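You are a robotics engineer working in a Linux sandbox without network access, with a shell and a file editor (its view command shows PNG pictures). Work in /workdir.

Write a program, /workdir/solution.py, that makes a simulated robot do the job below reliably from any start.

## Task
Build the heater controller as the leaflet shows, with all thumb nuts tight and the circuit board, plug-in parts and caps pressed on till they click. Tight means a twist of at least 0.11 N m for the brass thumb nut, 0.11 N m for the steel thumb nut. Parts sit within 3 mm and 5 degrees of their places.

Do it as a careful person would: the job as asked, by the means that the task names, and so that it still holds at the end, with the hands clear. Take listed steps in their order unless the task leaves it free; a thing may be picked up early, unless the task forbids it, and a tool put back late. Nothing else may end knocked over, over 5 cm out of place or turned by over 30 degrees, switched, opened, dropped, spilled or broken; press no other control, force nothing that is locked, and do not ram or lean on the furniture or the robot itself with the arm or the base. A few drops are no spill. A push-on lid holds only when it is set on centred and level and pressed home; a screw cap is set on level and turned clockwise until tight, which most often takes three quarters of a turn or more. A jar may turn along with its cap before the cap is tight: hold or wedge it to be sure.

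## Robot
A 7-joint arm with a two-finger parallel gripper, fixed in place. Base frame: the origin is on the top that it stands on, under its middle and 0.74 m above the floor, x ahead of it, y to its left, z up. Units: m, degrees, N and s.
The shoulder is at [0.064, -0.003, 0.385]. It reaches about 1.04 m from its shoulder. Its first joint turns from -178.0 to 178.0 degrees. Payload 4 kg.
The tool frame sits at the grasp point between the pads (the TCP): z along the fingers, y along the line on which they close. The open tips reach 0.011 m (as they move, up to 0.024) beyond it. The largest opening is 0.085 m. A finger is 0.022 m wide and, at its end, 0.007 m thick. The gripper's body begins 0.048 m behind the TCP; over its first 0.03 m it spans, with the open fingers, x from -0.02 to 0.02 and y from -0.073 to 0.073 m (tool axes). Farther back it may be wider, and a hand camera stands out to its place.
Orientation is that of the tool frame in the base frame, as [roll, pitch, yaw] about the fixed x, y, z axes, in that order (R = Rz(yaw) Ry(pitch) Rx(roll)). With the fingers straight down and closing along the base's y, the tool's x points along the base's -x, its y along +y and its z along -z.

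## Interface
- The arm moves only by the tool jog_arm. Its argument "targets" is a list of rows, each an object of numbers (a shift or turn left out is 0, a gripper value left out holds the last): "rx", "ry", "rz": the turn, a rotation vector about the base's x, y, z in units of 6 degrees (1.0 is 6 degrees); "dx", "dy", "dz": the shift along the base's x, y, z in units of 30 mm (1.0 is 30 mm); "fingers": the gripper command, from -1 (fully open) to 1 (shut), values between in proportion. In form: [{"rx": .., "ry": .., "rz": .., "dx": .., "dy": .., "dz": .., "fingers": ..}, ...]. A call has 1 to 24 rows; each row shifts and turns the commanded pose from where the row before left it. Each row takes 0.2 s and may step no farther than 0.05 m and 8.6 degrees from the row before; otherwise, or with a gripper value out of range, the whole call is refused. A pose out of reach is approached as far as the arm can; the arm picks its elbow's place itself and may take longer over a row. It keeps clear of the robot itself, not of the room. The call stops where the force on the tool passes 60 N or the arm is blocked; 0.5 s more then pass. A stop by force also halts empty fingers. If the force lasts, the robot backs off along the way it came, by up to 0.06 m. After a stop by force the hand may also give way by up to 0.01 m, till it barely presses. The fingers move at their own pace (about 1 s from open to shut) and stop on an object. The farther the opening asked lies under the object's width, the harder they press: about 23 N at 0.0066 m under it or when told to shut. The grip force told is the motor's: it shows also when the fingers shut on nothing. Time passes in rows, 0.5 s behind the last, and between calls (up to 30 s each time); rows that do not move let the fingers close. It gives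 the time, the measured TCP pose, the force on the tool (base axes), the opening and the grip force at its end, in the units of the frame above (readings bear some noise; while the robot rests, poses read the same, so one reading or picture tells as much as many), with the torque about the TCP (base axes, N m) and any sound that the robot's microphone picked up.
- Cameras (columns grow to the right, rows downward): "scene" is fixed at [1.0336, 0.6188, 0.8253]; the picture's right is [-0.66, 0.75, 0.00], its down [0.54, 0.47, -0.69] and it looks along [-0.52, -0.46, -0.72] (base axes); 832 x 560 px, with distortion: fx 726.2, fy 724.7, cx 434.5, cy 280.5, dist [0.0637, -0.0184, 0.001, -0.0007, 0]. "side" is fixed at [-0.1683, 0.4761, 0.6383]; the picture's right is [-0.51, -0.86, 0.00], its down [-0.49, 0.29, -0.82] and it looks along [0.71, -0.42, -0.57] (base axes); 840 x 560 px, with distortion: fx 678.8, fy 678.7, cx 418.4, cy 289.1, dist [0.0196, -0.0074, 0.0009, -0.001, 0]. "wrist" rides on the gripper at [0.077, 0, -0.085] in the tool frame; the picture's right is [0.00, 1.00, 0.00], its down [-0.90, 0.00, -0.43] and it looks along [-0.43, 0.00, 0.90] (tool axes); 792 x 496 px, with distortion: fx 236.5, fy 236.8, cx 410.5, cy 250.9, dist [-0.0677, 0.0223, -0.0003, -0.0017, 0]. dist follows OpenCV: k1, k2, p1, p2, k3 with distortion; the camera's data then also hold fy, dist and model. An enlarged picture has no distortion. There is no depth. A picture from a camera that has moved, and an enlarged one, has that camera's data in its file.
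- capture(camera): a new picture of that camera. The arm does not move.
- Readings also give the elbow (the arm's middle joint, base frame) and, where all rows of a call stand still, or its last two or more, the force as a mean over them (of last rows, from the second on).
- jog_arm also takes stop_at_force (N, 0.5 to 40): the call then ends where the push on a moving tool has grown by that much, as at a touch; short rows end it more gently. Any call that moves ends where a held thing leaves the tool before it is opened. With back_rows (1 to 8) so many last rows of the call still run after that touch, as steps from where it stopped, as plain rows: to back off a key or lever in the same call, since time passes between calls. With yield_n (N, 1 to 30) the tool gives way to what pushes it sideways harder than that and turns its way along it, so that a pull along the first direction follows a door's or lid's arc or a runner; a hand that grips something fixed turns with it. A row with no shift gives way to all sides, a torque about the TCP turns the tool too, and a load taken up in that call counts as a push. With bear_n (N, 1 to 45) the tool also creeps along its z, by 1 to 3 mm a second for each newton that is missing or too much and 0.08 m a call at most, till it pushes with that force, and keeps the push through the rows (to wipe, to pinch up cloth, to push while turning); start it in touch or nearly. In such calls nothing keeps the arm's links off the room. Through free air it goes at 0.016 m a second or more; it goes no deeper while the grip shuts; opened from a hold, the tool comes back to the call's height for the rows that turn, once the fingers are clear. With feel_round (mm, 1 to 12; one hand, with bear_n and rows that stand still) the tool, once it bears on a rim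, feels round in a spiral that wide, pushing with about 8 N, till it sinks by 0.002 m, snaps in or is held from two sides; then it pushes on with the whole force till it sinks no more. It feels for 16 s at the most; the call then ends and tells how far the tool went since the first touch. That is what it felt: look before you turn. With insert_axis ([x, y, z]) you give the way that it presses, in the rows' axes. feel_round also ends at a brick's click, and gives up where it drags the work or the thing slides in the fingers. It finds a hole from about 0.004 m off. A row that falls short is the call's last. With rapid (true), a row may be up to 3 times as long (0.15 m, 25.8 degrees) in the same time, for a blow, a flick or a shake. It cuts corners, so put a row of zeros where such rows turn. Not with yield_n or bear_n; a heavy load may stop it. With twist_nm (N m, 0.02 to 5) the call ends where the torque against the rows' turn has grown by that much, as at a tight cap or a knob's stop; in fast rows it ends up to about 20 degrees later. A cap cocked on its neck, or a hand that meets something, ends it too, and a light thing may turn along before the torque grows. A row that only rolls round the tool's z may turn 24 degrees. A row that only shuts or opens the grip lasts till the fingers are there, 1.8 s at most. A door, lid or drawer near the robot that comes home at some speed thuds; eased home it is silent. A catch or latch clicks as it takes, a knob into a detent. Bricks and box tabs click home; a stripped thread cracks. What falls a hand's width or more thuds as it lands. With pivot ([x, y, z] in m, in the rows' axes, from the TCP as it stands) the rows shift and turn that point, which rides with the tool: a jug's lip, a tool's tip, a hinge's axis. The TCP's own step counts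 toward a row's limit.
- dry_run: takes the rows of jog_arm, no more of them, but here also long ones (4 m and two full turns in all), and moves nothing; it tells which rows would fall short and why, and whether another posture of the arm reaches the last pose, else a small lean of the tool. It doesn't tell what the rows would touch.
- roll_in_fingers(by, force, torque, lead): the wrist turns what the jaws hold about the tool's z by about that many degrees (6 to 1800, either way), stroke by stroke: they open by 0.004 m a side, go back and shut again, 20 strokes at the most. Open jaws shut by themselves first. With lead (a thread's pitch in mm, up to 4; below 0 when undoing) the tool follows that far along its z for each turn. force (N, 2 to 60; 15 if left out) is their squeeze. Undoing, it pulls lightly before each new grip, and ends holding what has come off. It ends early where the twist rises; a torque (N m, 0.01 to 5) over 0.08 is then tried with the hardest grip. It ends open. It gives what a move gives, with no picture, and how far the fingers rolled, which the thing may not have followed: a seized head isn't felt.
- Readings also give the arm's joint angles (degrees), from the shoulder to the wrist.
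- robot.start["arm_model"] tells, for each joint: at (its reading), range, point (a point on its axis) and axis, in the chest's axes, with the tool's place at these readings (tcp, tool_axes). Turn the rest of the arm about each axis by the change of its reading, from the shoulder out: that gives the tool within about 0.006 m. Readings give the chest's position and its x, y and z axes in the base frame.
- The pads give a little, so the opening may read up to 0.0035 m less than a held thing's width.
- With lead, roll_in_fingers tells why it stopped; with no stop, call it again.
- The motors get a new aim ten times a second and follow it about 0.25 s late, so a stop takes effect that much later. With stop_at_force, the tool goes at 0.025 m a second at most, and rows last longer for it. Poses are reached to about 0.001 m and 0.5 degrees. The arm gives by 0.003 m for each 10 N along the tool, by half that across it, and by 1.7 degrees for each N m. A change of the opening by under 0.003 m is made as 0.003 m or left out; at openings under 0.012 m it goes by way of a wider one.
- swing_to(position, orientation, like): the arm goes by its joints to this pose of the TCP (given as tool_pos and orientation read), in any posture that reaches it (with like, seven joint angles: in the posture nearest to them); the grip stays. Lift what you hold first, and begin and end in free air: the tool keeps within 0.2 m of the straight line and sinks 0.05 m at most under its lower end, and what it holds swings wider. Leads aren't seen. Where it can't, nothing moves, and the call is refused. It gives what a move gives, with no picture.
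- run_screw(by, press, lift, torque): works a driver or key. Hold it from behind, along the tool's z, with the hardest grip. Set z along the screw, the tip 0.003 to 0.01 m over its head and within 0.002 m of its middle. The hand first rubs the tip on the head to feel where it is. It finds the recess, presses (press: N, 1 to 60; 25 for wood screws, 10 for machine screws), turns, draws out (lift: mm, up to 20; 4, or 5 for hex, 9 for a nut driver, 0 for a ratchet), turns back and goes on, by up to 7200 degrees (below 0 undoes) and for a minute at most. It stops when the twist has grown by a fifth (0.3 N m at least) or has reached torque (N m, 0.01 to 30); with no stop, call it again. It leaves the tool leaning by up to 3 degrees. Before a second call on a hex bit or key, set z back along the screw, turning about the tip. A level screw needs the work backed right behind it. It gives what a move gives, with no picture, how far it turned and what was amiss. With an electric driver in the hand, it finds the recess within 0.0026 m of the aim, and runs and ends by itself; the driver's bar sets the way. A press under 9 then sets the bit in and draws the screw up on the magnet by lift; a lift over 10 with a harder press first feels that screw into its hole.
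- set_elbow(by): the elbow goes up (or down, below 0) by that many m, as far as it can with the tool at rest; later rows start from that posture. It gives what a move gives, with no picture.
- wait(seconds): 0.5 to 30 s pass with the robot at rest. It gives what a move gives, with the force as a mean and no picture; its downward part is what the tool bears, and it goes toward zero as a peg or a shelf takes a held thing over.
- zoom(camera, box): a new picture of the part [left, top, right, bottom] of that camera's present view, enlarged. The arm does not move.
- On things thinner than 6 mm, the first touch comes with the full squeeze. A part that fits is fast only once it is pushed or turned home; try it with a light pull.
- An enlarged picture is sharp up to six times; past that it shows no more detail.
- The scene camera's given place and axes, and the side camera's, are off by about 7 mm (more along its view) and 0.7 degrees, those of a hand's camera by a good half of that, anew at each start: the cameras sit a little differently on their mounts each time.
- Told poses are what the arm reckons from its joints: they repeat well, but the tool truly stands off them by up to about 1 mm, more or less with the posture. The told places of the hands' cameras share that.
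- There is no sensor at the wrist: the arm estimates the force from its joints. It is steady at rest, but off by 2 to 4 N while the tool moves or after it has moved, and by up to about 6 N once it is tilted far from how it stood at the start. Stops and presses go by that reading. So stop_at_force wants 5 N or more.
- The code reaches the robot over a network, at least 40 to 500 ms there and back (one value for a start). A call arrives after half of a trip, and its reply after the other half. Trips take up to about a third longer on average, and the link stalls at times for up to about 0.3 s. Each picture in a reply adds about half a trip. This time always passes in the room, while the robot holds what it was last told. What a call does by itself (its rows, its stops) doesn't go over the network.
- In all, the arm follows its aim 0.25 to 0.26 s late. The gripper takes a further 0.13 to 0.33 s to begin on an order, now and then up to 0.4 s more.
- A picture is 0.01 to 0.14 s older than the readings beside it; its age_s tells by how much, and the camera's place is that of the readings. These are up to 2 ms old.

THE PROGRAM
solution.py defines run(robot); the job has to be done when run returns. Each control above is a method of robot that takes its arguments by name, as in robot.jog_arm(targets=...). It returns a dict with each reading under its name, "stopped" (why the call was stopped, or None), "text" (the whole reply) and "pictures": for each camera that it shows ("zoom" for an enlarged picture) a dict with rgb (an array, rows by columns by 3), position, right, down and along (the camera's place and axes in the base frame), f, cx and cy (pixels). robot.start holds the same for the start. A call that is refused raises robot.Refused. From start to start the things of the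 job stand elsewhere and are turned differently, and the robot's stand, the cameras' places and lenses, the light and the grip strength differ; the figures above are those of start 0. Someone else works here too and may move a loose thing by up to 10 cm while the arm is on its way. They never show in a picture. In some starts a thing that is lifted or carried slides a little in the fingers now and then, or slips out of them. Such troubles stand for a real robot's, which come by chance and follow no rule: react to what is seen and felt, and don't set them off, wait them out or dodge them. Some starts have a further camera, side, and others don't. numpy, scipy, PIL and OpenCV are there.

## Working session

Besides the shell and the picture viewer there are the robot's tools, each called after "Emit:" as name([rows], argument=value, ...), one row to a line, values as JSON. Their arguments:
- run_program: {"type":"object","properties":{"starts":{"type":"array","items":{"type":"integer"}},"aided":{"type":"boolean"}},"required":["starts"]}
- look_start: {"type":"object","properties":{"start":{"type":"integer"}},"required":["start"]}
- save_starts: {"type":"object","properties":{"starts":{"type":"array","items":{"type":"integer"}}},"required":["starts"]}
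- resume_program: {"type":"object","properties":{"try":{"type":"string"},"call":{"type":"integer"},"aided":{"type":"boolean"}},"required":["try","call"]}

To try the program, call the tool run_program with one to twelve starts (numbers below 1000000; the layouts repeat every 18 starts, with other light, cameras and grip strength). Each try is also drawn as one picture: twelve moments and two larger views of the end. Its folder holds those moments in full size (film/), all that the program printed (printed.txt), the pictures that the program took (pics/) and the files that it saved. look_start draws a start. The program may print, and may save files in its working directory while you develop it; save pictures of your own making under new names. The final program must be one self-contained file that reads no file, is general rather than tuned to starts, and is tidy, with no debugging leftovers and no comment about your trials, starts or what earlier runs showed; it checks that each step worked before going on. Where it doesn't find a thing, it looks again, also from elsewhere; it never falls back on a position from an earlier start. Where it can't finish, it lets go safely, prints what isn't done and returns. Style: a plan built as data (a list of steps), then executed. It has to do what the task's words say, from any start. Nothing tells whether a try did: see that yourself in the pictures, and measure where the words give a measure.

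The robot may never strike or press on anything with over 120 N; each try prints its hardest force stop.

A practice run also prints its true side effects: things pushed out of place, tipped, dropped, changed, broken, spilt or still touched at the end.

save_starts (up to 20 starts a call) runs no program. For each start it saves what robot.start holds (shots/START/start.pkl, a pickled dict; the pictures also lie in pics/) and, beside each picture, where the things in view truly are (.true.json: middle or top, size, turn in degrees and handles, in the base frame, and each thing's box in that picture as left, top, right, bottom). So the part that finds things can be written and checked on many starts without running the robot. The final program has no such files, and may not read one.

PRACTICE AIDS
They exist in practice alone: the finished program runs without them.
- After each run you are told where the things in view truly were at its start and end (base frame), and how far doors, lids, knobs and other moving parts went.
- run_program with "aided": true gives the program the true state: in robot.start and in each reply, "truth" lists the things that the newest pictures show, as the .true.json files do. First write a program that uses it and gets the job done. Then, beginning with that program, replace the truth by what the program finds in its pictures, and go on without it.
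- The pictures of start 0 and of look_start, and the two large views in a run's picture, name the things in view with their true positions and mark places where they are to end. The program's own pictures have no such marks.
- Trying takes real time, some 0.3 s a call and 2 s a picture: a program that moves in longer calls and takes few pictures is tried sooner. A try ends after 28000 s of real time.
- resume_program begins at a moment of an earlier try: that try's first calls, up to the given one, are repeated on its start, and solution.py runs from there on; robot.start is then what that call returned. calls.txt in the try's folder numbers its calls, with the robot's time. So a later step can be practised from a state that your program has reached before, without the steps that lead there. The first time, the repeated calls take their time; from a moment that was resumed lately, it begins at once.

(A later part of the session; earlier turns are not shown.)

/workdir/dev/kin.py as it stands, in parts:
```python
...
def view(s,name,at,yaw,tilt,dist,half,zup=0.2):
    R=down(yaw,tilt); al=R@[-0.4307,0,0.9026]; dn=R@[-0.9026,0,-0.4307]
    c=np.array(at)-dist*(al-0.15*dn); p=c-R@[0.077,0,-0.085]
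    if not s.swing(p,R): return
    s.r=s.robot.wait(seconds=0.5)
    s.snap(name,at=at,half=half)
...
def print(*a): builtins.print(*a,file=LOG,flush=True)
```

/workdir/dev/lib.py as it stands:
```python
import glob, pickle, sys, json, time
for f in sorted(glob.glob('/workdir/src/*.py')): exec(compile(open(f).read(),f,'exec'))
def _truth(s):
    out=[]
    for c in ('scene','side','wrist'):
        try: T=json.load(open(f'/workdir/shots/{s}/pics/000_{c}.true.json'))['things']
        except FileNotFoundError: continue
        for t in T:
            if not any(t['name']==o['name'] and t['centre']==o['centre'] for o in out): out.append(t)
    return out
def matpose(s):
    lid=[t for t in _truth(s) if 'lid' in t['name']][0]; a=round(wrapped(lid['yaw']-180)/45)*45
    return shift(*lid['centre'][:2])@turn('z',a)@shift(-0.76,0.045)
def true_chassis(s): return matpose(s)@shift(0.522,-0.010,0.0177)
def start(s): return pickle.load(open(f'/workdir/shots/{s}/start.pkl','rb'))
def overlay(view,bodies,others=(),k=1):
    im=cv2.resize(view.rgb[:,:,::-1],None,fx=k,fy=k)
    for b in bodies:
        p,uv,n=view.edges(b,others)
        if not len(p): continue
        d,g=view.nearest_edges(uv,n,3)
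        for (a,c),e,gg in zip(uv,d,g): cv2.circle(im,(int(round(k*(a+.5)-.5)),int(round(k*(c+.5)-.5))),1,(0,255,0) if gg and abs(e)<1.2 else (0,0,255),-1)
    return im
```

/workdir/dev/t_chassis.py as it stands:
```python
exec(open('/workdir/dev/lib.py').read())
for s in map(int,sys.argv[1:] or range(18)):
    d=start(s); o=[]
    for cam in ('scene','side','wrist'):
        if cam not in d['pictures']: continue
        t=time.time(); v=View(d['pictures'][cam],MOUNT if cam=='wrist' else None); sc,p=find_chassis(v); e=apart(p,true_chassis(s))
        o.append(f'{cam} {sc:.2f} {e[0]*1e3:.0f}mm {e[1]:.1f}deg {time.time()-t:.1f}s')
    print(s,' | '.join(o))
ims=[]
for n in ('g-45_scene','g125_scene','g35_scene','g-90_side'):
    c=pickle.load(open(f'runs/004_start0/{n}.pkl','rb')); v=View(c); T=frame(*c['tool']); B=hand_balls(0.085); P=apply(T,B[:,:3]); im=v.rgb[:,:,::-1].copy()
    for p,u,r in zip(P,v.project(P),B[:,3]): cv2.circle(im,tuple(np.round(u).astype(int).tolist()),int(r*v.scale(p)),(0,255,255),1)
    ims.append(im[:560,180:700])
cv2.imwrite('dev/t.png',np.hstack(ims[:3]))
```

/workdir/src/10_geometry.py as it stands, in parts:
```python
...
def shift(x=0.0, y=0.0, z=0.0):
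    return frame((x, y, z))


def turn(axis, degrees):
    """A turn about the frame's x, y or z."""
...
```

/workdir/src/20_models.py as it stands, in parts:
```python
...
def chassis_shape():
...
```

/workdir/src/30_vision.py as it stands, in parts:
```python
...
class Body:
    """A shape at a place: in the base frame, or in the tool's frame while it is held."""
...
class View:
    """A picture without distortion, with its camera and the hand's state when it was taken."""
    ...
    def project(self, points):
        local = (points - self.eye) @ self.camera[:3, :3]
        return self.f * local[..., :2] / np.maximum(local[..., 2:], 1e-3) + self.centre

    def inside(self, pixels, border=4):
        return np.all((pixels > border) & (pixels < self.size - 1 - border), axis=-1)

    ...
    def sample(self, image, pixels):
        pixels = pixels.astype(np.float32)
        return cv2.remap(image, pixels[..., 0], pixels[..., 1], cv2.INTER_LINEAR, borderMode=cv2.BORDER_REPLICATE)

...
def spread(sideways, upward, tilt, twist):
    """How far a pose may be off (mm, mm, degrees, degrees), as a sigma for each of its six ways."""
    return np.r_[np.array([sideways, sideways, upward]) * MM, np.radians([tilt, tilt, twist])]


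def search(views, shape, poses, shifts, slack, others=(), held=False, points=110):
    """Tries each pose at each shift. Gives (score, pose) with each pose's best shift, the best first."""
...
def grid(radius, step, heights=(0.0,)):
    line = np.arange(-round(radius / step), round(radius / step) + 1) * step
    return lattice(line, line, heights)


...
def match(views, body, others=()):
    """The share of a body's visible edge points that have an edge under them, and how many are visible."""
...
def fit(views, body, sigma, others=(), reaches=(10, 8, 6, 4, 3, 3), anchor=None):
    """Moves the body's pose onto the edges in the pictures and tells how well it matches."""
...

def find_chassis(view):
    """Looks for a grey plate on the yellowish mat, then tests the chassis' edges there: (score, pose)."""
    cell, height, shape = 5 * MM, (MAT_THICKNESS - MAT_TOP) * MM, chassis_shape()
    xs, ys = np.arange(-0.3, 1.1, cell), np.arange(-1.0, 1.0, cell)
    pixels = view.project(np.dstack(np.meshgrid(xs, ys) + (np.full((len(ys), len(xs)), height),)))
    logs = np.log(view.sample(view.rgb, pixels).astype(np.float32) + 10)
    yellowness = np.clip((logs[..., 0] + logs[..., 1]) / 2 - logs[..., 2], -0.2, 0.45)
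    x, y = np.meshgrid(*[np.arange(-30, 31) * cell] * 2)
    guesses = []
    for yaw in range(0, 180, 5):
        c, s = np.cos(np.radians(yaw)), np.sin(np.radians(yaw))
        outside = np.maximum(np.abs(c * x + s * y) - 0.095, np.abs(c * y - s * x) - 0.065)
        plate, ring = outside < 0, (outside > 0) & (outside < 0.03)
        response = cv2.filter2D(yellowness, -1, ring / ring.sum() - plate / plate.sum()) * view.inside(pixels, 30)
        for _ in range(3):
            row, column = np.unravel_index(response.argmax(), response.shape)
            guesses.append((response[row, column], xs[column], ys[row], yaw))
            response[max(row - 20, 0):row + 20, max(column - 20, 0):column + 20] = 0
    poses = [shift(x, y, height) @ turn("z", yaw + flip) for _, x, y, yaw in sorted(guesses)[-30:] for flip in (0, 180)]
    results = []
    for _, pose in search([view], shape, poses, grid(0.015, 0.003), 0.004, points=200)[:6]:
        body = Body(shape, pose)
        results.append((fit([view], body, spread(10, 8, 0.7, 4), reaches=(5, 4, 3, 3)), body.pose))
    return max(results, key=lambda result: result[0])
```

View /workdir/start0/pics/000_scene.png

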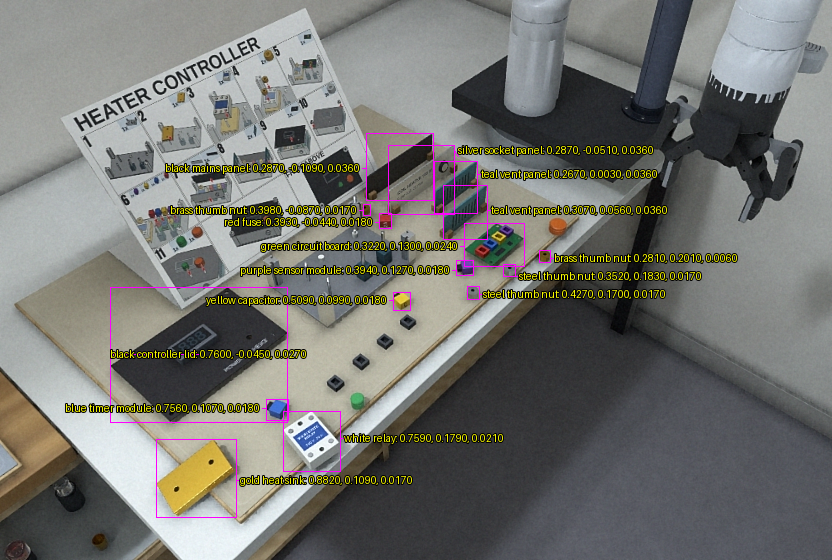

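View /workdir/start0/pics/000_wrist.png

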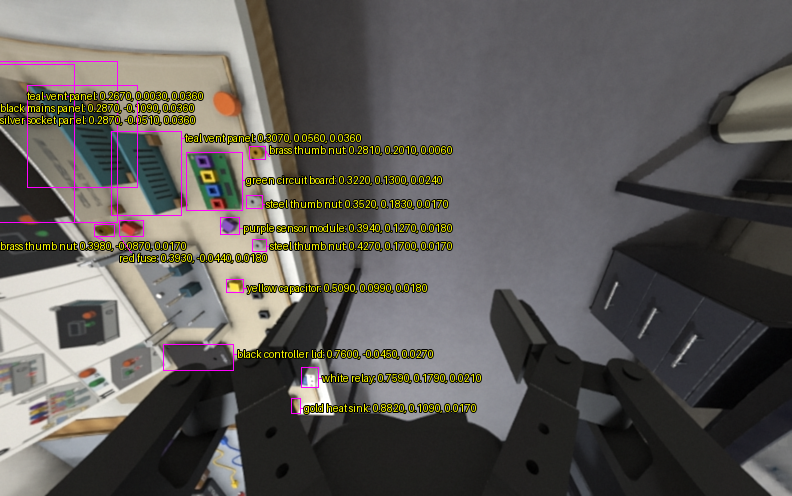

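```bash
cd /workdir; cat dev/truth.py; python3 dev/truth.py | cut -c1-420; ls runs/005_start0 runs/004_start0 | tr '\n' ' '
```

```text
import json, numpy as np, glob
def truth(s):
    out=[]
    for c in ('scene','side','wrist'):
        for t in json.load(open(f'shots/{s}/pics/000_{c}.true.json'))['things']:
            if not any(t['name']==o['name'] and t['centre']==o['centre'] for o in out): out.append(t)
    return out
if __name__=='__main__':
  for s in range(18):
    T=truth(s)
    lid=[t for t in T if 'lid' in t['name']][0]
    pcb=[t for t in T if 'board' in t['name']][0]
    # mat frame as in start 0
    v=np.array(lid['centre'][:2])-pcb['centre'][:2]
    a=np.arctan2(v[1],v[0])-np.arctan2(-0.175,0.438)
    R=np.array([[np.cos(a),-np.sin(a)],[np.sin(a),np.cos(a)]])
    o=np.array(lid['centre'][:2])-R@[0.76,-0.045]
    print(f"--{s} ang {np.degrees(a):.1f} lidyaw {lid['yaw']} d {np.linalg.norm(v):.4f} robot in mat {np.round(-R.T@o,3)} lid {lid['centre']} pcb {pcb['centre']}")
    L=[]
    for t in T:
        p=R.T@(np.array(t['centre'][:2])-o)
        if any(k in t['name'] for k in ('panel','lid','board')) and s>1: continue
        L.append(f"{t['name'].split()[0]}({p[0]:.3f},{p[1]:.3f},{t['centre'][2]:.3f} y{t['yaw']-np.degrees(a):.0f} t{t['tilt']})")
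    print(' '.join(L))
print(set(t['name'] for s in range(18) for t in truth(s)))
--0 ang 0.0 lidyaw -180.0 d 0.4717 robot in mat [0. 0.] lid [0.76, -0.045, 0.027] pcb [0.322, 0.13, 0.024]
gold(0.882,0.109,0.017 y-100 t14) white(0.759,0.179,0.021 y172 t0) silver(0.287,-0.051,0.036 y-180 t2) black(0.287,-0.109,0.036 y-180 t2) teal(0.307,0.056,0.036 y-180 t2) teal(0.267,0.003,0.036 y-180 t2) black(0.760,-0.045,0.027 y-180 t0) brass(0.398,-0.087,0.017 y-86 t0) brass(0.281,0.201,0.006 y33 t0) green(0.322,0.130,0.024 y-180 t0) red(0.393,-0.044,0.018 y-136 t90) blue(0.756,0.107,0.018 y-72 t90) yellow(0.509,0
--1 ang 0.0 lidyaw -180.0 d 0.4717 robot in mat [-0.05  0.05] lid [0.81, -0.095, 0.027] pcb [0.372, 0.08, 0.024]
gold(0.833,0.168,0.017 y99 t0) white(0.741,0.163,0.021 y-40 t0) silver(0.287,-0.051,0.036 y-180 t2) black(0.287,-0.109,0.036 y-180 t2) teal(0.307,0.056,0.036 y-180 t2) teal(0.267,0.003,0.036 y-180 t2) black(0.760,-0.045,0.027 y-180 t0) brass(0.283,0.198,0.008 y-154 t43) brass(0.416,0.130,0.017 y163 t0) green(0.322,0.130,0.024 y-180 t0) red(0.641,0.058,0.018 y79 t90) blue(0.525,0.175,0.018 y-16 t90) yellow(0.682,0.095
--2 ang -44.9 lidyaw 135.0 d 0.4717 robot in mat [-0.001 -0.249] lid [0.683, -0.392, 0.027] pcb [0.496, 0.041, 0.024]
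gold(0.856,0.111,0.017 y-19 t0) white(0.742,0.146,0.021 y-18 t0) brass(0.216,0.183,0.017 y144 t0) brass(0.152,0.047,0.006 y-128 t0) red(0.384,0.072,0.018 y21 t90) blue(0.388,0.106,0.018 y114 t90) yellow(0.655,0.178,0.018 y52 t90) purple(0.453,0.204,0.011 y68 t90) steel(0.250,-0.155,0.017 y-52 t0) steel(0.169,0.204,0.008 y189 t90)
--3 ang 0.0 lidyaw -180.0 d 0.4717 robot in mat [ 0.   -0.05] lid [0.76, 0.005, 0.027] pcb [0.322, 0.18, 0.024]
gold(0.865,0.114,0.017 y61 t0) white(0.767,0.127,0.021 y-86 t0) brass(0.400,0.074,0.017 y37 t0) brass(0.256,0.149,0.017 y-22 t0) red(0.716,0.181,0.018 y35 t90) blue(0.761,0.184,0.018 y68 t90) yellow(0.202,0.206,0.009 y113 t90) purple(0.418,0.204,0.009 y102 t59) steel(0.264,-0.179,0.017 y123 t0) steel(0.305,0.203,0.008 y176 t90)
--4 ang 0.0 lidyaw -180.0 d 0.4717 robot in mat [ 0.   -0.05] lid [0.76, 0.005, 0.027] pcb [0.322, 0.18, 0.024]
gold(0.848,0.111,0.017 y-13 t0) white(0.747,0.115,0.021 y-180 t0) brass(0.145,0.153,0.008 y97 t90) brass(0.503,0.207,0.008 y-176 t90) red(0.592,0.101,0.018 y174 t90) blue(0.703,0.092,0.018 y8 t90) yellow(0.719,0.179,0.018 y-25 t90) purple(0.451,0.127,0.018 y-75 t90) steel(0.511,0.085,0.017 y137 t0) steel(0.397,-0.008,0.017 y60 t0)
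--5 ang -0.0 lidyaw -180.0 d 0.4717 robot in mat [ 0.   -0.15] lid [0.76, 0.105, 0.027] pcb [0.322, 0.28, 0.024]
gold(0.864,0.075,0.017 y-81 t0) white(0.715,0.074,0.021 y-86 t0) brass(0.175,-0.035,0.017 y116 t0) brass(0.234,0.089,0.017 y138 t0) red(0.814,0.126,0.018 y88 t90) blue(0.476,0.156,0.018 y-154 t90) yellow(0.259,0.027,0.018 y-18 t90) purple(0.351,-0.012,0.018 y2 t90) steel(0.525,0.176,0.017 y-116 t0) steel(0.404,-0.041,0.017 y88 t0)
--6 ang -44.9 lidyaw 135.0 d 0.4717 robot in mat [-0.001 -0.249] lid [0.683, -0.392, 0.027] pcb [0.496, 0.041, 0.024]
gold(0.868,0.098,0.017 y117 t0) white(0.748,0.159,0.021 y156 t0) brass(0.234,0.171,0.017 y86 t0) brass(0.155,0.003,0.008 y-88 t90) red(0.721,0.055,0.018 y22 t90) blue(0.491,0.103,0.018 y-99 t90) yellow(0.660,0.075,0.018 y-124 t90) purple(0.784,0.056,0.018 y-126 t90) steel(0.533,0.097,0.017 y158 t0) steel(0.347,0.004,0.017 y220 t0)
--7 ang -0.0 lidyaw -180.0 d 0.4717 robot in mat [ 0.  -0.1] lid [0.76, 0.055, 0.027] pcb [0.322, 0.23, 0.024]
gold(0.861,0.135,0.017 y-125 t0) white(0.747,0.115,0.021 y-180 t0) brass(0.196,0.199,0.006 y68 t0) brass(0.445,0.113,0.017 y158 t0) red(0.676,0.057,0.018 y-123 t90) blue(0.627,0.185,0.018 y103 t90) yellow(0.494,0.082,0.018 y-8 t90) purple(0.892,0.055,0.010 y0 t52) steel(0.500,0.181,0.017 y-179 t0) steel(0.197,0.060,0.017 y126 t0)
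--8 ang 0.0 lidyaw 180.0 d 0.4717 robot in mat [ 0.   -0.05] lid [0.76, 0.005, 0.027] pcb [0.322, 0.18, 0.024]
gold(0.872,0.164,0.017 y171 t0) white(0.716,0.079,0.021 y52 t0) brass(0.399,0.181,0.017 y142 t0) brass(0.184,0.183,0.017 y-32 t0) red(0.536,0.181,0.018 y0 t90) blue(0.693,0.168,0.018 y151 t90) yellow(0.610,0.077,0.018 y-177 t90) purple(0.550,0.144,0.018 y-77 t90) steel(0.153,0.140,0.008 y-81 t43) steel(0.247,0.203,0.008 y175 t90)
--9 ang -45.0 lidyaw 135.0 d 0.4713 robot in mat [-0.05  0.1 ] lid [0.47, -0.675, 0.027] pcb [0.284, -0.242, 0.024]
gold(0.863,0.118,0.017 y-135 t0) white(0.738,0.159,0.021 y13 t0) brass(0.177,-0.106,0.017 y162 t0) brass(0.150,-0.048,0.008 y89 t90) red(0.700,0.094,0.018 y-99 t90) blue(0.458,0.128,0.018 y-30 t90) yellow(0.609,0.100,0.018 y29 t90) purple(0.657,0.203,0.007 y130 t90) steel(0.462,0.080,0.017 y-119 t0) steel(0.231,0.206,0.008 y175 t90)
--10 ang -45.0 lidyaw 135.0 d 0.4713 robot in mat [-0.   -0.15] lid [0.612, -0.463, 0.027] pcb [0.426, -0.03, 0.024]
gold(0.829,0.153,0.017 y-45 t0) white(0.727,0.076,0.021 y-129 t0) brass(0.476,0.091,0.017 y54 t0) brass(0.374,0.197,0.008 y2 t90) red(0.714,0.145,0.018 y174 t90) blue(0.617,0.084,0.018 y-100 t90) yellow(0.661,0.077,0.018 y-80 t90) purple(0.544,0.118,0.018 y20 t90) steel(0.283,-0.156,0.017 y-39 t0) steel(0.182,0.036,0.017 y135 t0)
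--11 ang -90.0 lidyaw 90.0 d 0.4717 robot in mat [ 0.7  -0.45] lid [0.405, -0.06, 0.027] pcb [0.58, 0.378, 0.024]
gold(0.888,0.097,0.015 y52 t12) white(0.789,0.155,0.021 y158 t0) brass(0.439,0.202,0.008 y-3 t90) brass(0.179,0.026,0.017 y107 t0) red(0.302,0.204,0.009 y90 t90) blue(0.729,0.085,0.018 y-52 t90) yellow(0.594,0.187,0.018 y96 t90) purple(0.664,0.093,0.018 y-89 t90) steel(0.453,0.080,0.017 y-88 t0) steel(0.259,-0.168,0.017 y233 t0)
--12 ang -0.0 lidyaw -180.0 d 0.4717 robot in mat [ 0.   -0.15] lid [0.76, 0.105, 0.027] pcb [0.322, 0.28, 0.024]
gold(0.847,0.145,0.017 y55 t0) white(0.753,0.083,0.021 y-10 t0) brass(0.396,0.050,0.017 y137 t0) brass(0.251,0.090,0.017 y126 t0) red(0.563,0.094,0.018 y113 t90) blue(0.713,0.173,0.018 y-98 t90) yellow(0.665,0.178,0.018 y-14 t90) purple(0.480,0.107,0.018 y-105 t90) steel(0.552,0.153,0.017 y32 t0) steel(0.370,-0.000,0.017 y-158 t0)
--13 ang -0.0 lidyaw -180.0 d 0.4717 robot in mat [ 0.   -0.15] lid [0.76, 0.105, 0.027] pcb [0.322, 0.28, 0.024]
gold(0.864,0.131,0.017 y57 t0) white(0.668,0.076,0.021 y-92 t0) brass(0.148,-0.011,0.008 y-100 t90) brass(0.204,0.050,0.017 y-91 t0) red(0.507,0.146,0.018 y101 t90) blue(0.652,0.202,0.007 y81 t90) yellow(0.556,0.170,0.018 y-166 t90) purple(0.715,0.166,0.018 y90 t90) steel(0.429,0.092,0.017 y-60 t0) steel(0.271,-0.156,0.017 y-132 t0)
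--14 ang -45.0 lidyaw 135.0 d 0.4713 robot in mat [-0.   -0.15] lid [0.612, -0.463, 0.027] pcb [0.426, -0.03, 0.024]
gold(0.875,0.109,0.017 y97 t0) white(0.718,0.079,0.021 y-44 t0) brass(0.187,0.057,0.017 y92 t0) brass(0.249,0.120,0.017 y73 t0) red(0.532,0.171,0.018 y222 t90) blue(0.393,0.072,0.018 y91 t90) yellow(0.645,0.069,0.018 y-24 t90) purple(0.394,0.146,0.018 y-70 t90) steel(0.438,0.166,0.017 y130 t0) steel(0.393,0.022,0.017 y55 t0)
--15 ang -0.0 lidyaw -180.0 d 0.4717 robot in mat [ 0.   -0.15] lid [0.76, 0.105, 0.027] pcb [0.322, 0.28, 0.024]
gold(0.839,0.149,0.017 y49 t0) white(0.621,0.185,0.021 y78 t0) brass(0.428,0.085,0.017 y-21 t0) brass(0.174,0.155,0.017 y55 t0) red(0.515,-0.106,0.018 y161 t90) blue(0.744,0.154,0.018 y-152 t90) yellow(0.492,0.098,0.018 y-91 t90) purple(0.693,0.173,0.018 y106 t90) steel(0.178,-0.084,0.017 y-153 t0) steel(0.135,0.021,0.006 y-130 t180)
--16 ang 0.0 lidyaw -180.0 d 0.4717 robot in mat [-0.05 -0.05] lid [0.81, 0.005, 0.027] pcb [0.372, 0.18, 0.024]
gold(0.874,0.086,0.017 y127 t0) white(0.773,0.105,0.021 y114 t0) brass(0.457,0.118,0.017 y157 t0) brass(0.189,0.203,0.008 y4 t90) red(0.358,-0.001,0.018 y14 t90) blue(0.615,0.175,0.018 y4 t90) yellow(0.228,0.070,0.018 y116 t90) purple(0.620,0.092,0.018 y74 t90) steel(0.183,-0.083,0.017 y-24 t0) steel(0.506,0.097,0.017 y77 t0)
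--17 ang 0.0 lidyaw -180.0 d 0.4717 robot in mat [-0.05  0.  ] lid [0.81, -0.045, 0.027] pcb [0.372, 0.13, 0.024]
gold(0.796,0.147,0.017 y166 t0) white(0.704,0.100,0.021 y135 t0) brass(0.401,-0.013,0.017 y93 t0) brass(0.400,0.049,0.017 y-68 t0) red(0.234,0.156,0.018 y-83 t90) blue(0.654,0.173,0.018 y158 t90) yellow(0.447,0.084,0.018 y-76 t90) purple(0.586,0.080,0.018 y-28 t90) steel(0.534,0.089,0.017 y-112 t0) steel(0.271,-0.142,0.017 y-73 t0)
{'brass thumb nut', 'yellow capacitor', 'teal vent panel', 'black mains panel', 'purple sensor module', 'blue timer module', 'steel thumb nut', 'green circuit board', 'red fuse', 'white relay', 'black controller lid', 'gold heat sink', 'silver socket panel'}
runs/004_start0: base0.pkl base0.png base1.pkl base1.png base2.pkl base2.png base3.pkl base3.png base4.pkl base4.png base5.pkl base5.png base6.pkl base6.png calls.txt film film.png g-45_scene.pkl g-45_scene.png g-45_side.pkl g-45_side.png g-90_scene.pkl g-90_scene.png g-90_side.pkl g-90_side.png g0_scene.pkl g0_scene.png g0_side.pkl g0_side.png g125_scene.pkl g125_scene.png g125_side.pkl g125_side.png g35_scene.pkl g35_scene.png g35_side.pkl g35_side.png pcb0.pkl pcb0.png pcb1.pkl pcb1.png pcb2.pkl pcb2.png pics plug0.pkl plug0.png plug1.pkl plug1.png plug2.pkl plug2.png printed.txt relay0.pkl relay0.png relay1.pkl relay1.png relay2.pkl relay2.png solution.py  runs/005_start0: all.pkl all.png all2.pkl all2.png base0.pkl base0.png base1.pkl base1.png base10.pkl base10.png base2.pkl base2.png base3.pkl base3.png base4.pkl base4.png base5.pkl base5.png base6.pkl base6.png base7.pkl base7.png base8.pkl base8.png base9.pkl base9.png calls.txt f0.pkl f0.png f18.pkl f18.png f40.pkl f40.png f60.pkl f60.png f85.pkl f85.png film film.png fs0.pkl fs0.png fs18.pkl fs18.png fs40.pkl fs40.png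 fs60.pkl fs60.png fs85.pkl fs85.png fz0.pkl fz0.png fz18.pkl fz18.png fz40.pkl fz40.png fz60.pkl fz60.png fz85.pkl fz85.png hold0.pkl hold0.png hold1.pkl hold1.png hold2.pkl hold2.png lid0.pkl lid0.png lid1.pkl lid1.png lid2.pkl lid2.png lid3.pkl lid3.png log.txt pan0.pkl pan0.png pan1.pkl pan1.png pan2.pkl pan2.png pcb0.pkl pcb0.png pcb1.pkl pcb1.png pcb2.pkl pcb2.png pcb3.pkl pcb3.png pics printed.txt relay0.pkl relay0.png relay1.pkl relay1.png relay2.pkl relay2.png sink0.pkl sink0.png sink1.pkl sink1.png sink2.pkl sink2.png solution.py stand.pkl stand.png stand2.pkl stand2.png 
```

```bash
cd /workdir; ls pics runs/003_start0 runs/003_start0/pics runs/002_start0| tr '\n' ' '; cat dev/grid.py; cat runs/003_start0/solution.py | tail -30
```

```text
pics:  runs/002_start0: calls.txt film film.png pics printed.txt solution.py  runs/003_start0: calls.txt film film.png pics printed.txt solution.py  runs/003_start0/pics: 000_scene.json 000_scene.png 000_side.json 000_side.png 000_wrist.json 000_wrist.png 003_wrist.json 003_wrist.png 004_zoom.json 004_zoom.png 007_zoom.json 007_zoom.png 016_wrist.json 016_wrist.png 019_wrist.json 019_wrist.png import sys, cv2, numpy as np
out=sys.argv[1]; nc=int(sys.argv[2]); sc=float(sys.argv[3]); ims=[cv2.imread(f) for f in sys.argv[4:]]
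h=max(i.shape[0] for i in ims); w=max(i.shape[1] for i in ims)
L=[]
for f,i in zip(sys.argv[4:],ims):
    c=np.zeros((h,w,3),np.uint8); c[:i.shape[0],:i.shape[1]]=i
    c=cv2.resize(c,None,fx=sc,fy=sc,interpolation=cv2.INTER_AREA); cv2.putText(c,f.split('/')[-1][:-4],(3,14),0,0.45,(0,0,255),1); L.append(c)
while len(L)%nc: L.append(L[0]*0)
cv2.imwrite(out,np.vstack([np.hstack(L[i:i+nc]) for i in range(0,len(L),nc)]))
    return (Rot.from_euler('z', yaw, degrees=True)*Rot.from_euler('y', -tilt, degrees=True)).as_matrix()@np.diag([-1.,1,-1])
def rows(p0,R0,p1,R1):
    d=np.array(p1)-p0; w=Rot.from_matrix(R1@R0.T).as_rotvec(degrees=True)
    n=int(max(1,np.ceil(np.linalg.norm(d)/0.045),np.ceil(np.linalg.norm(w)/8)))
    return [dict(zip(('dx','dy','dz','rx','ry','rz'),map(float,np.r_[d/n/0.03,w/n/6])))]*n
def run(robot):
    global T0
    T0=time.time()
    r=robot.start
    def go(p,R):
        nonlocal r
        r=robot.jog_arm(targets=rows(*pose(r),p,R)); show('jog %s'%(p,),r)
    print(robot.dry_run(targets=rows(*pose(r),[0.9,0.1,0.1],down(0))))
    go([0.55,0.05,0.25],down(0))
    r2=robot.capture(camera='wrist'); show('cap',r2); print(list(r2))
    r2=robot.zoom(camera='wrist',box=[310,150,510,275]); show('zoom',r2)
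    go([0.55,0.0,0.13],down(0))
    r2=robot.zoom(camera='wrist',box=[210,50,610,300]); show('zoom',r2)
    r=robot.jog_arm(targets=[{'fingers':1}]); show('shut',r)
    r=robot.jog_arm(targets=[{'fingers':0}]); show('half',r)
    r=robot.jog_arm(targets=[{'fingers':0.5}]); show('.5',r)
    r=robot.jog_arm(targets=[{'fingers':-0.5}]); show('-.5',r)
    r=robot.wait(seconds=0.5); show('wait',r)
    r=robot.swing_to(position=[0.36,0.13,0.13],orientation=[180,0,180]); show('swing',r)
    r2=robot.capture(camera='wrist'); show('cap',r2)
    r=robot.swing_to(position=[0.76,0.13,0.13],orientation=[180,0,180]); show('swing',r)
    r2=robot.capture(camera='wrist'); show('cap',r2)
    try:
        r=robot.swing_to(position=[0.96,0.13,0.13],orientation=[180,0,180]); show('swing',r)
    except robot.Refused as e: print('refused',e)
```

```bash
cd /workdir; ls -la start0 start0/pics; ls /tmp/*.png 2>/dev/null | head; cat runs/002_start0/solution.py | head -30; ls runs/002_start0/pics
```

```text
start0:
total 12
drwxr-xr-x 3 agent agent 4096 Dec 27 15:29 .
drwxr-xr-x 8 agent agent 4096 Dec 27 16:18 ..
drwxr-xr-x 2 agent agent 4096 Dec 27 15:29 pics

start0/pics:
total 1984
drwxr-xr-x 2 agent agent   4096 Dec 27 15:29 .
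drwxr-xr-x 3 agent agent   4096 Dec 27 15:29 ..
-rw-r--r-- 1 agent agent    275 Jan  1  1970 000_scene.json
-rw-r--r-- 1 agent agent 766546 Jan  1  1970 000_scene.png
-rw-r--r-- 1 agent agent    278 Jan  1  1970 000_side.json
-rw-r--r-- 1 agent agent 747861 Jan  1  1970 000_side.png
-rw-r--r-- 1 agent agent    272 Jan  1  1970 000_wrist.json
-rw-r--r-- 1 agent agent 487574 Jan  1  1970 000_wrist.png
import pickle
def run(robot):
    s = robot.start
    print({k: v for k, v in s.items() if k != 'pictures'})
    print([m for m in dir(robot) if not m.startswith('_')])
    for box in ([60,0,390,320],[60,100,200,230],[140,60,280,190],[230,20,370,150],[90,170,230,310],[200,130,340,270],[260,210,420,330]):
        r = robot.zoom(camera='scene', box=box)
        print(r['text'])
    for box in ([460,60,730,350],[490,90,600,190],[570,110,680,210],[630,140,730,240],[460,170,570,280],[540,190,650,330],[380,240,540,360]):
        r = robot.zoom(camera='side', box=box)
    print({k:(v if k!='rgb' else v.shape) for k,v in r['pictures']['zoom'].items()})
000_scene.json
000_scene.png
000_side.json
000_side.png
000_wrist.json
000_wrist.png
001_zoom.json
001_zoom.png
002_zoom.json
002_zoom.png
003_zoom.json
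003_zoom.png
004_zoom.json
004_zoom.png
005_zoom.json
005_zoom.png
006_zoom.json
006_zoom.png
007_zoom.json
007_zoom.png
008_zoom.json
008_zoom.png
009_zoom.json
009_zoom.png
010_zoom.json
010_zoom.png
011_zoom.json
011_zoom.png
012_zoom.json
012_zoom.png
013_zoom.json
013_zoom.png
014_zoom.json
014_zoom.png
```

View /workdir/runs/002_start0/pics/001_zoom.png

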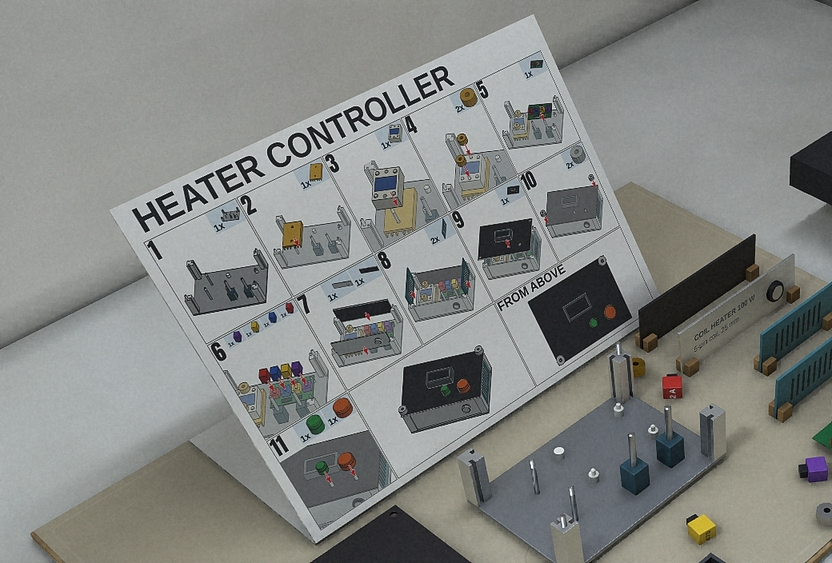

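```bash
cd /workdir; python3 dev/grid.py dev/t.png 3 0.75 runs/002_start0/pics/00[2-7]_zoom.png
```

```text
(no output)
```

View /workdir/dev/t.png

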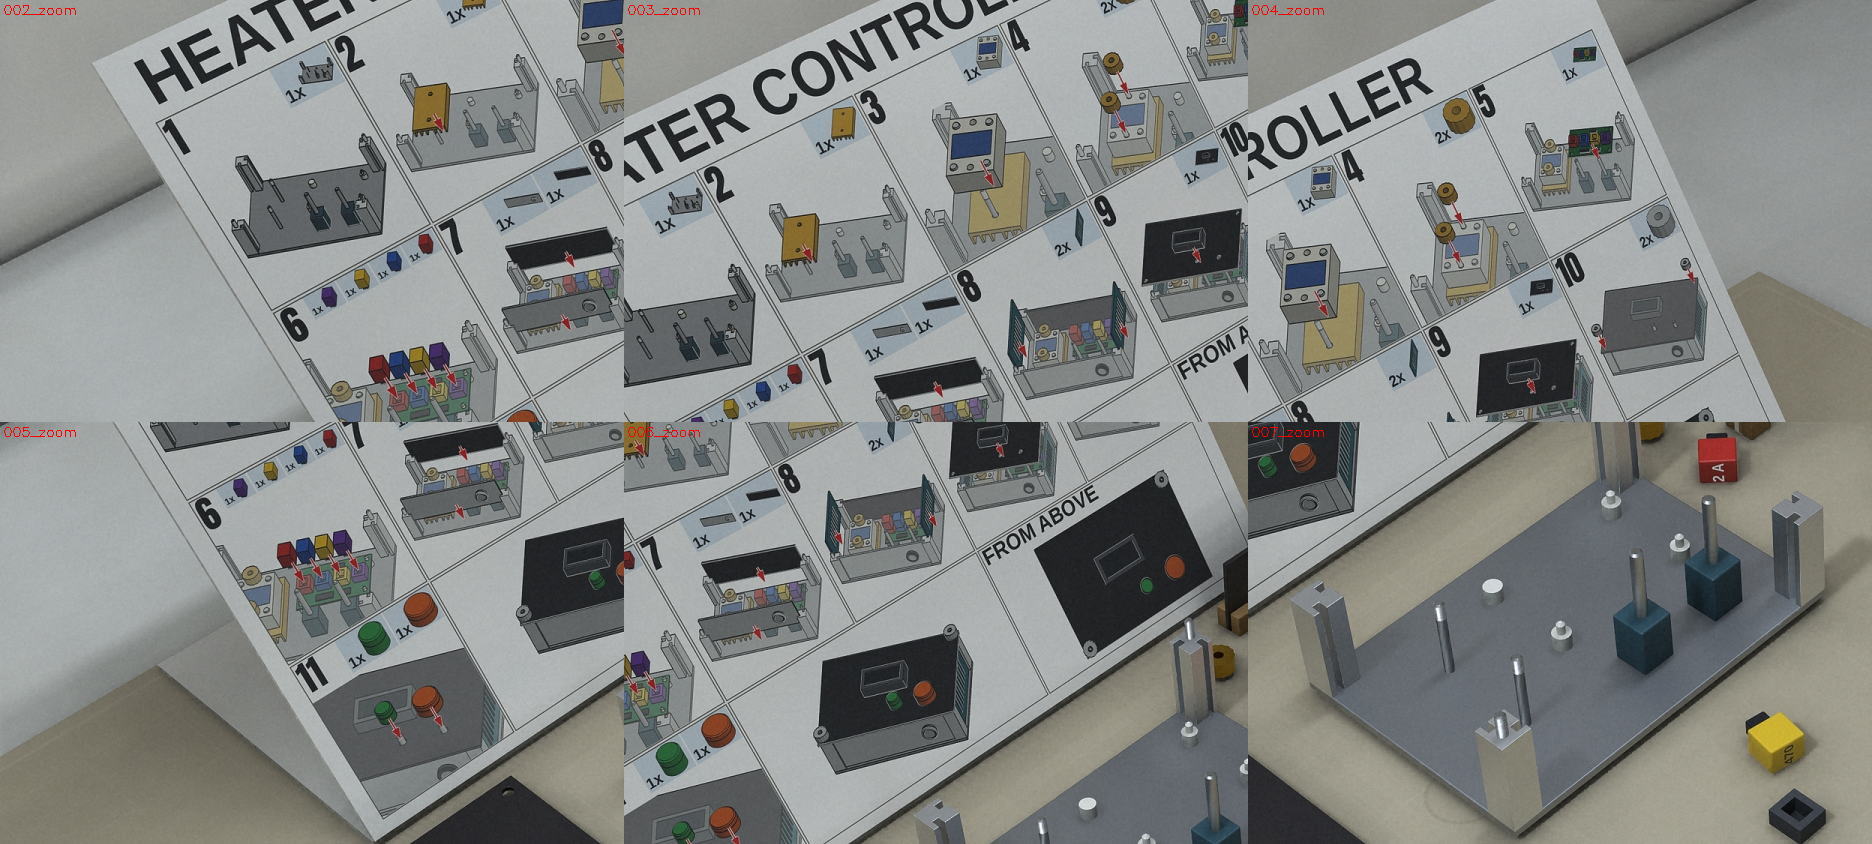

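```bash
cd /workdir; cat > dev/t1.py <<'E'
exec(open('/workdir/dev/lib.py').read())
ims=[]
for s in (3,9,11,15):
    d=start(s); v=View(d['pictures']['scene']); sc,p=find_chassis(v)
    b=Body(chassis_shape(),true_chassis(s)); r=search([v],b.shape,[b.pose],grid(0.024,0.002),0.004,points=200)[0]; b.pose=r[1]
    print(s,sc,r[0],fit([v],b,spread(10,8,.7,4),reaches=(5,4,3,3)))
    ims.append(overlay(v,[Body(chassis_shape(),p),b])[:540,:800])
cv2.imwrite('dev/t.png',np.vstack([np.hstack(ims[:2]),np.hstack(ims[2:])]))
E
python3 dev/t1.py
```

```text
3 0.20725388601036268 0.7537511575182146 0.6013590033975085
9 0.2247191011235955 0.8019881389180168 0.748040313549832
11 0.30511463844797176 0.7531125175875503 0.7567264573991032
15 0.2428078250863061 0.8038157346618451 0.7110609480812641
```

View /workdir/dev/t.png

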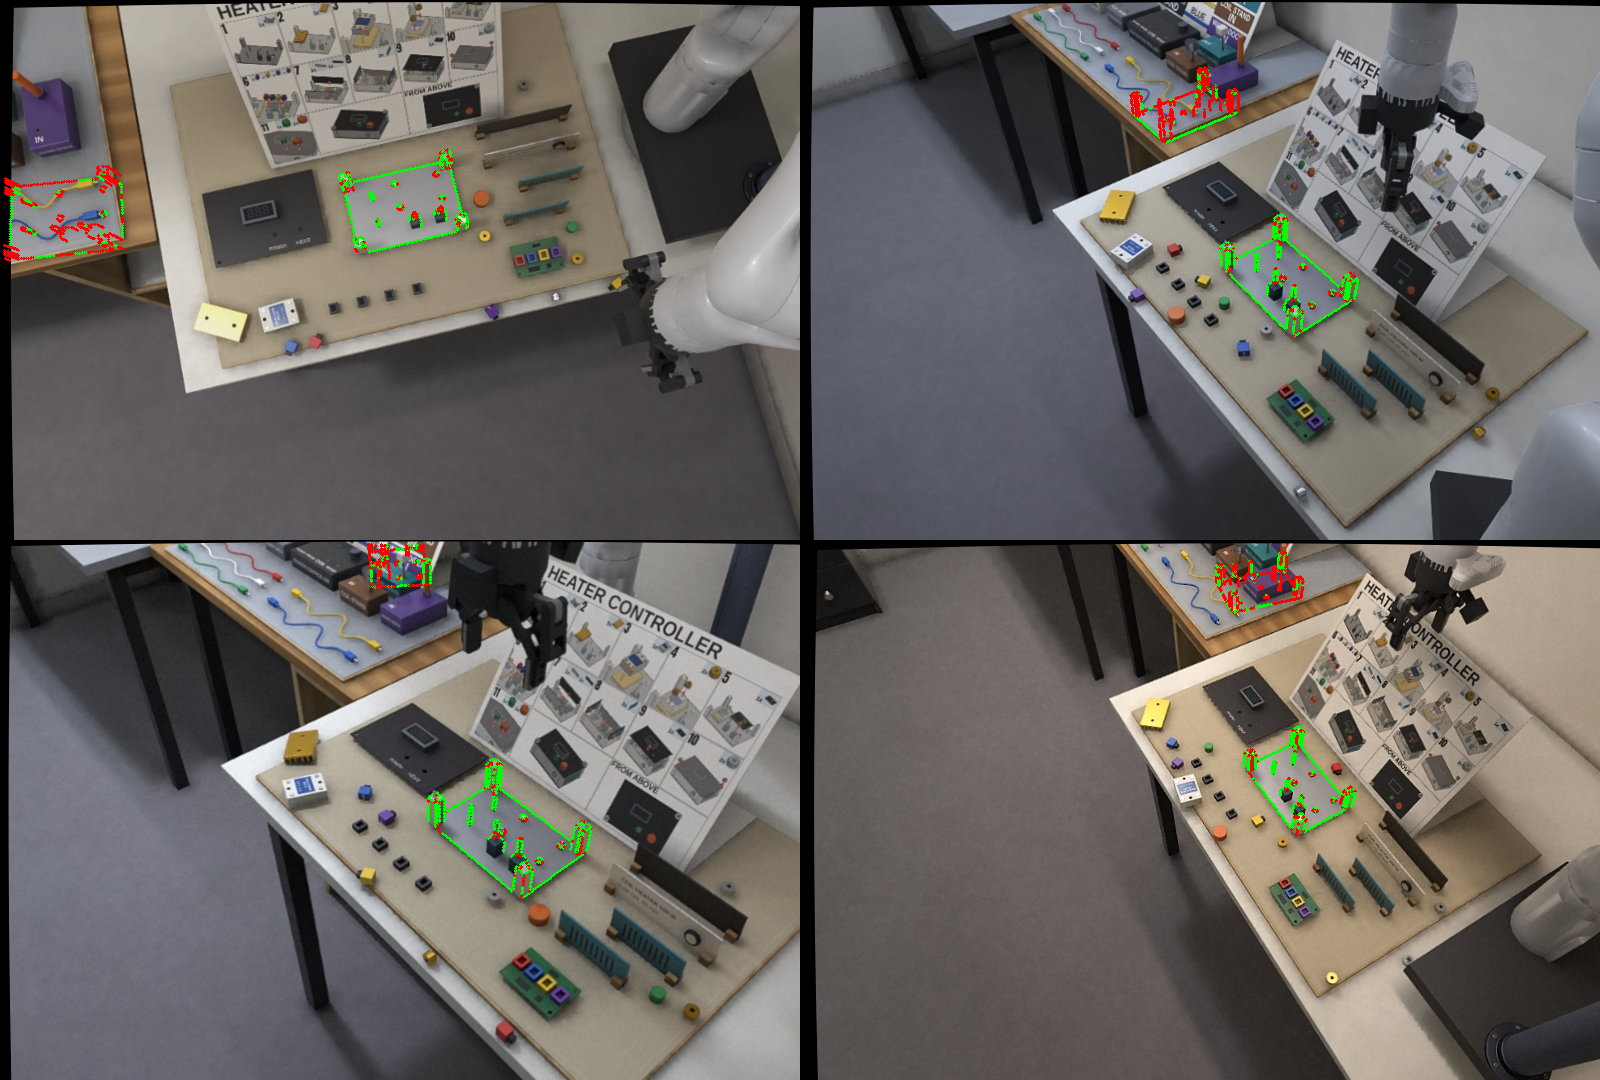

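```bash
cd /workdir; python3 - <<'E'
s=open('src/30_vision.py').read()
i=s.index('def find_chassis')
s=s[:i]+'''def find_chassis(view):
    """Looks for a grey plate on the yellowish mat, then tests the chassis' edges there: (score, pose)."""
    cell, height, shape = 5 * MM, (MAT_THICKNESS - MAT_TOP) * MM, chassis_shape()
    xs, ys = np.meshgrid(np.arange(-0.5, 1.0, cell), np.arange(-1.0, 1.0, cell))
    pixels = view.project(np.dstack([xs, ys, np.full_like(xs, height)]))
    logs = np.log(view.sample(view.rgb, pixels).astype(np.float32) + 10)
    yellowness = np.clip((logs[..., 0] + logs[..., 1]) / 2 - logs[..., 2], -0.2, 0.45)
    x, y = np.meshgrid(*[np.arange(-30, 31) * cell] * 2)
    yaws, responses = np.arange(0, 180, 5), []
    for c, s in zip(np.cos(np.radians(yaws)), np.sin(np.radians(yaws))):
        outside = np.maximum(np.abs(c * x + s * y) - 0.095, np.abs(c * y - s * x) - 0.065)
        plate, ring = outside < 0, (outside > 0) & (outside < 0.03)
        responses.append(cv2.filter2D(yellowness, -1, ring / ring.sum() - plate / plate.sum()))
    responses = np.array(responses) * (view.inside(pixels, 30) & (np.hypot(xs, ys) < 0.8))
    poses = []
    for _ in range(5):
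        k, row, column = np.unravel_index(responses.argmax(), responses.shape)
        responses[:, max(row - 16, 0):row + 16, max(column - 16, 0):column + 16] = 0
        poses += [shift(xs[row, column], ys[row, column], height) @ turn("z", yaws[k] + flip + more)
                  for flip in (0, 180) for more in (-10, -5, 0, 5, 10)]
    results = [(0.0, poses[0])]
    for _, pose in search([view], shape, poses, grid(0.018, 0.003), 0.004, points=200)[:6]:
        body = Body(shape, pose)
        fit([view], body, spread(10, 8, 0.7, 4), reaches=(5, 4, 3, 3))
        score, count = match([view], body)
        results.append((score * min(1.0, count / 400), body.pose))
    return max(results, key=lambda result: result[0])
'''
open('src/30_vision.py','w').write(s)
E
python3 dev/t_chassis.py
```

```text
0 scene 0.72 10mm 0.7deg 1.2s | side 0.76 10mm 1.0deg 1.1s | wrist 0.71 5mm 1.1deg 1.4s
1 scene 0.75 11mm 0.8deg 1.1s | side 0.71 8mm 0.8deg 1.0s | wrist 0.63 2mm 0.1deg 1.3s
2 scene 0.72 18mm 0.8deg 1.0s | side 0.57 13mm 1.7deg 1.0s | wrist 0.67 10mm 0.9deg 1.3s
3 scene 0.61 16mm 0.5deg 1.0s | side 0.72 14mm 0.6deg 1.0s | wrist 0.73 6mm 1.0deg 1.3s
4 scene 0.70 14mm 1.1deg 1.1s | side 0.68 6mm 0.4deg 1.0s | wrist 0.71 5mm 0.2deg 1.4s
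5 scene 0.75 12mm 0.6deg 1.1s | side 0.73 13mm 0.8deg 1.1s | wrist 0.71 7mm 0.8deg 1.2s
6 scene 0.72 12mm 1.0deg 1.0s | side 0.75 4mm 0.8deg 1.1s | wrist 0.62 2mm 0.4deg 1.2s
7 scene 0.74 13mm 0.2deg 1.0s | side 0.77 4mm 0.7deg 1.1s | wrist 0.71 7mm 0.6deg 1.3s
8 scene 0.73 14mm 0.8deg 1.1s | side 0.67 10mm 0.2deg 1.0s | wrist 0.72 8mm 0.2deg 1.2s
9 scene 0.75 15mm 1.0deg 1.1s | side 0.72 15mm 0.2deg 1.0s | wrist 0.71 6mm 0.1deg 1.2s
10 scene 0.71 3mm 0.7deg 0.9s | side 0.65 8mm 0.9deg 1.1s | wrist 0.77 6mm 0.8deg 1.4s
11 scene 0.75 16mm 1.3deg 1.0s | side 0.72 20mm 0.7deg 1.1s | wrist 0.68 6mm 0.7deg 1.1s
12 scene 0.71 9mm 0.9deg 1.0s | side 0.79 13mm 0.9deg 1.1s | wrist 0.59 2mm 0.6deg 1.2s
13 scene 0.73 7mm 0.8deg 1.0s | side 0.69 17mm 0.8deg 0.9s | wrist 0.57 4mm 0.6deg 1.1s
14 scene 0.78 15mm 0.2deg 0.7s | side 0.72 6mm 0.6deg 1.0s | wrist 0.77 3mm 0.4deg 1.4s
15 scene 0.71 18mm 0.8deg 1.0s | side 0.70 14mm 0.6deg 1.0s | wrist 0.77 5mm 0.7deg 1.2s
16 scene 0.74 9mm 0.7deg 1.0s | side 0.75 8mm 0.6deg 1.1s | wrist 0.73 5mm 0.9deg 1.4s
17 scene 0.72 10mm 1.0deg 1.1s | side 0.75 9mm 0.7deg 1.1s | wrist 0.74 3mm 0.5deg 1.3s
```

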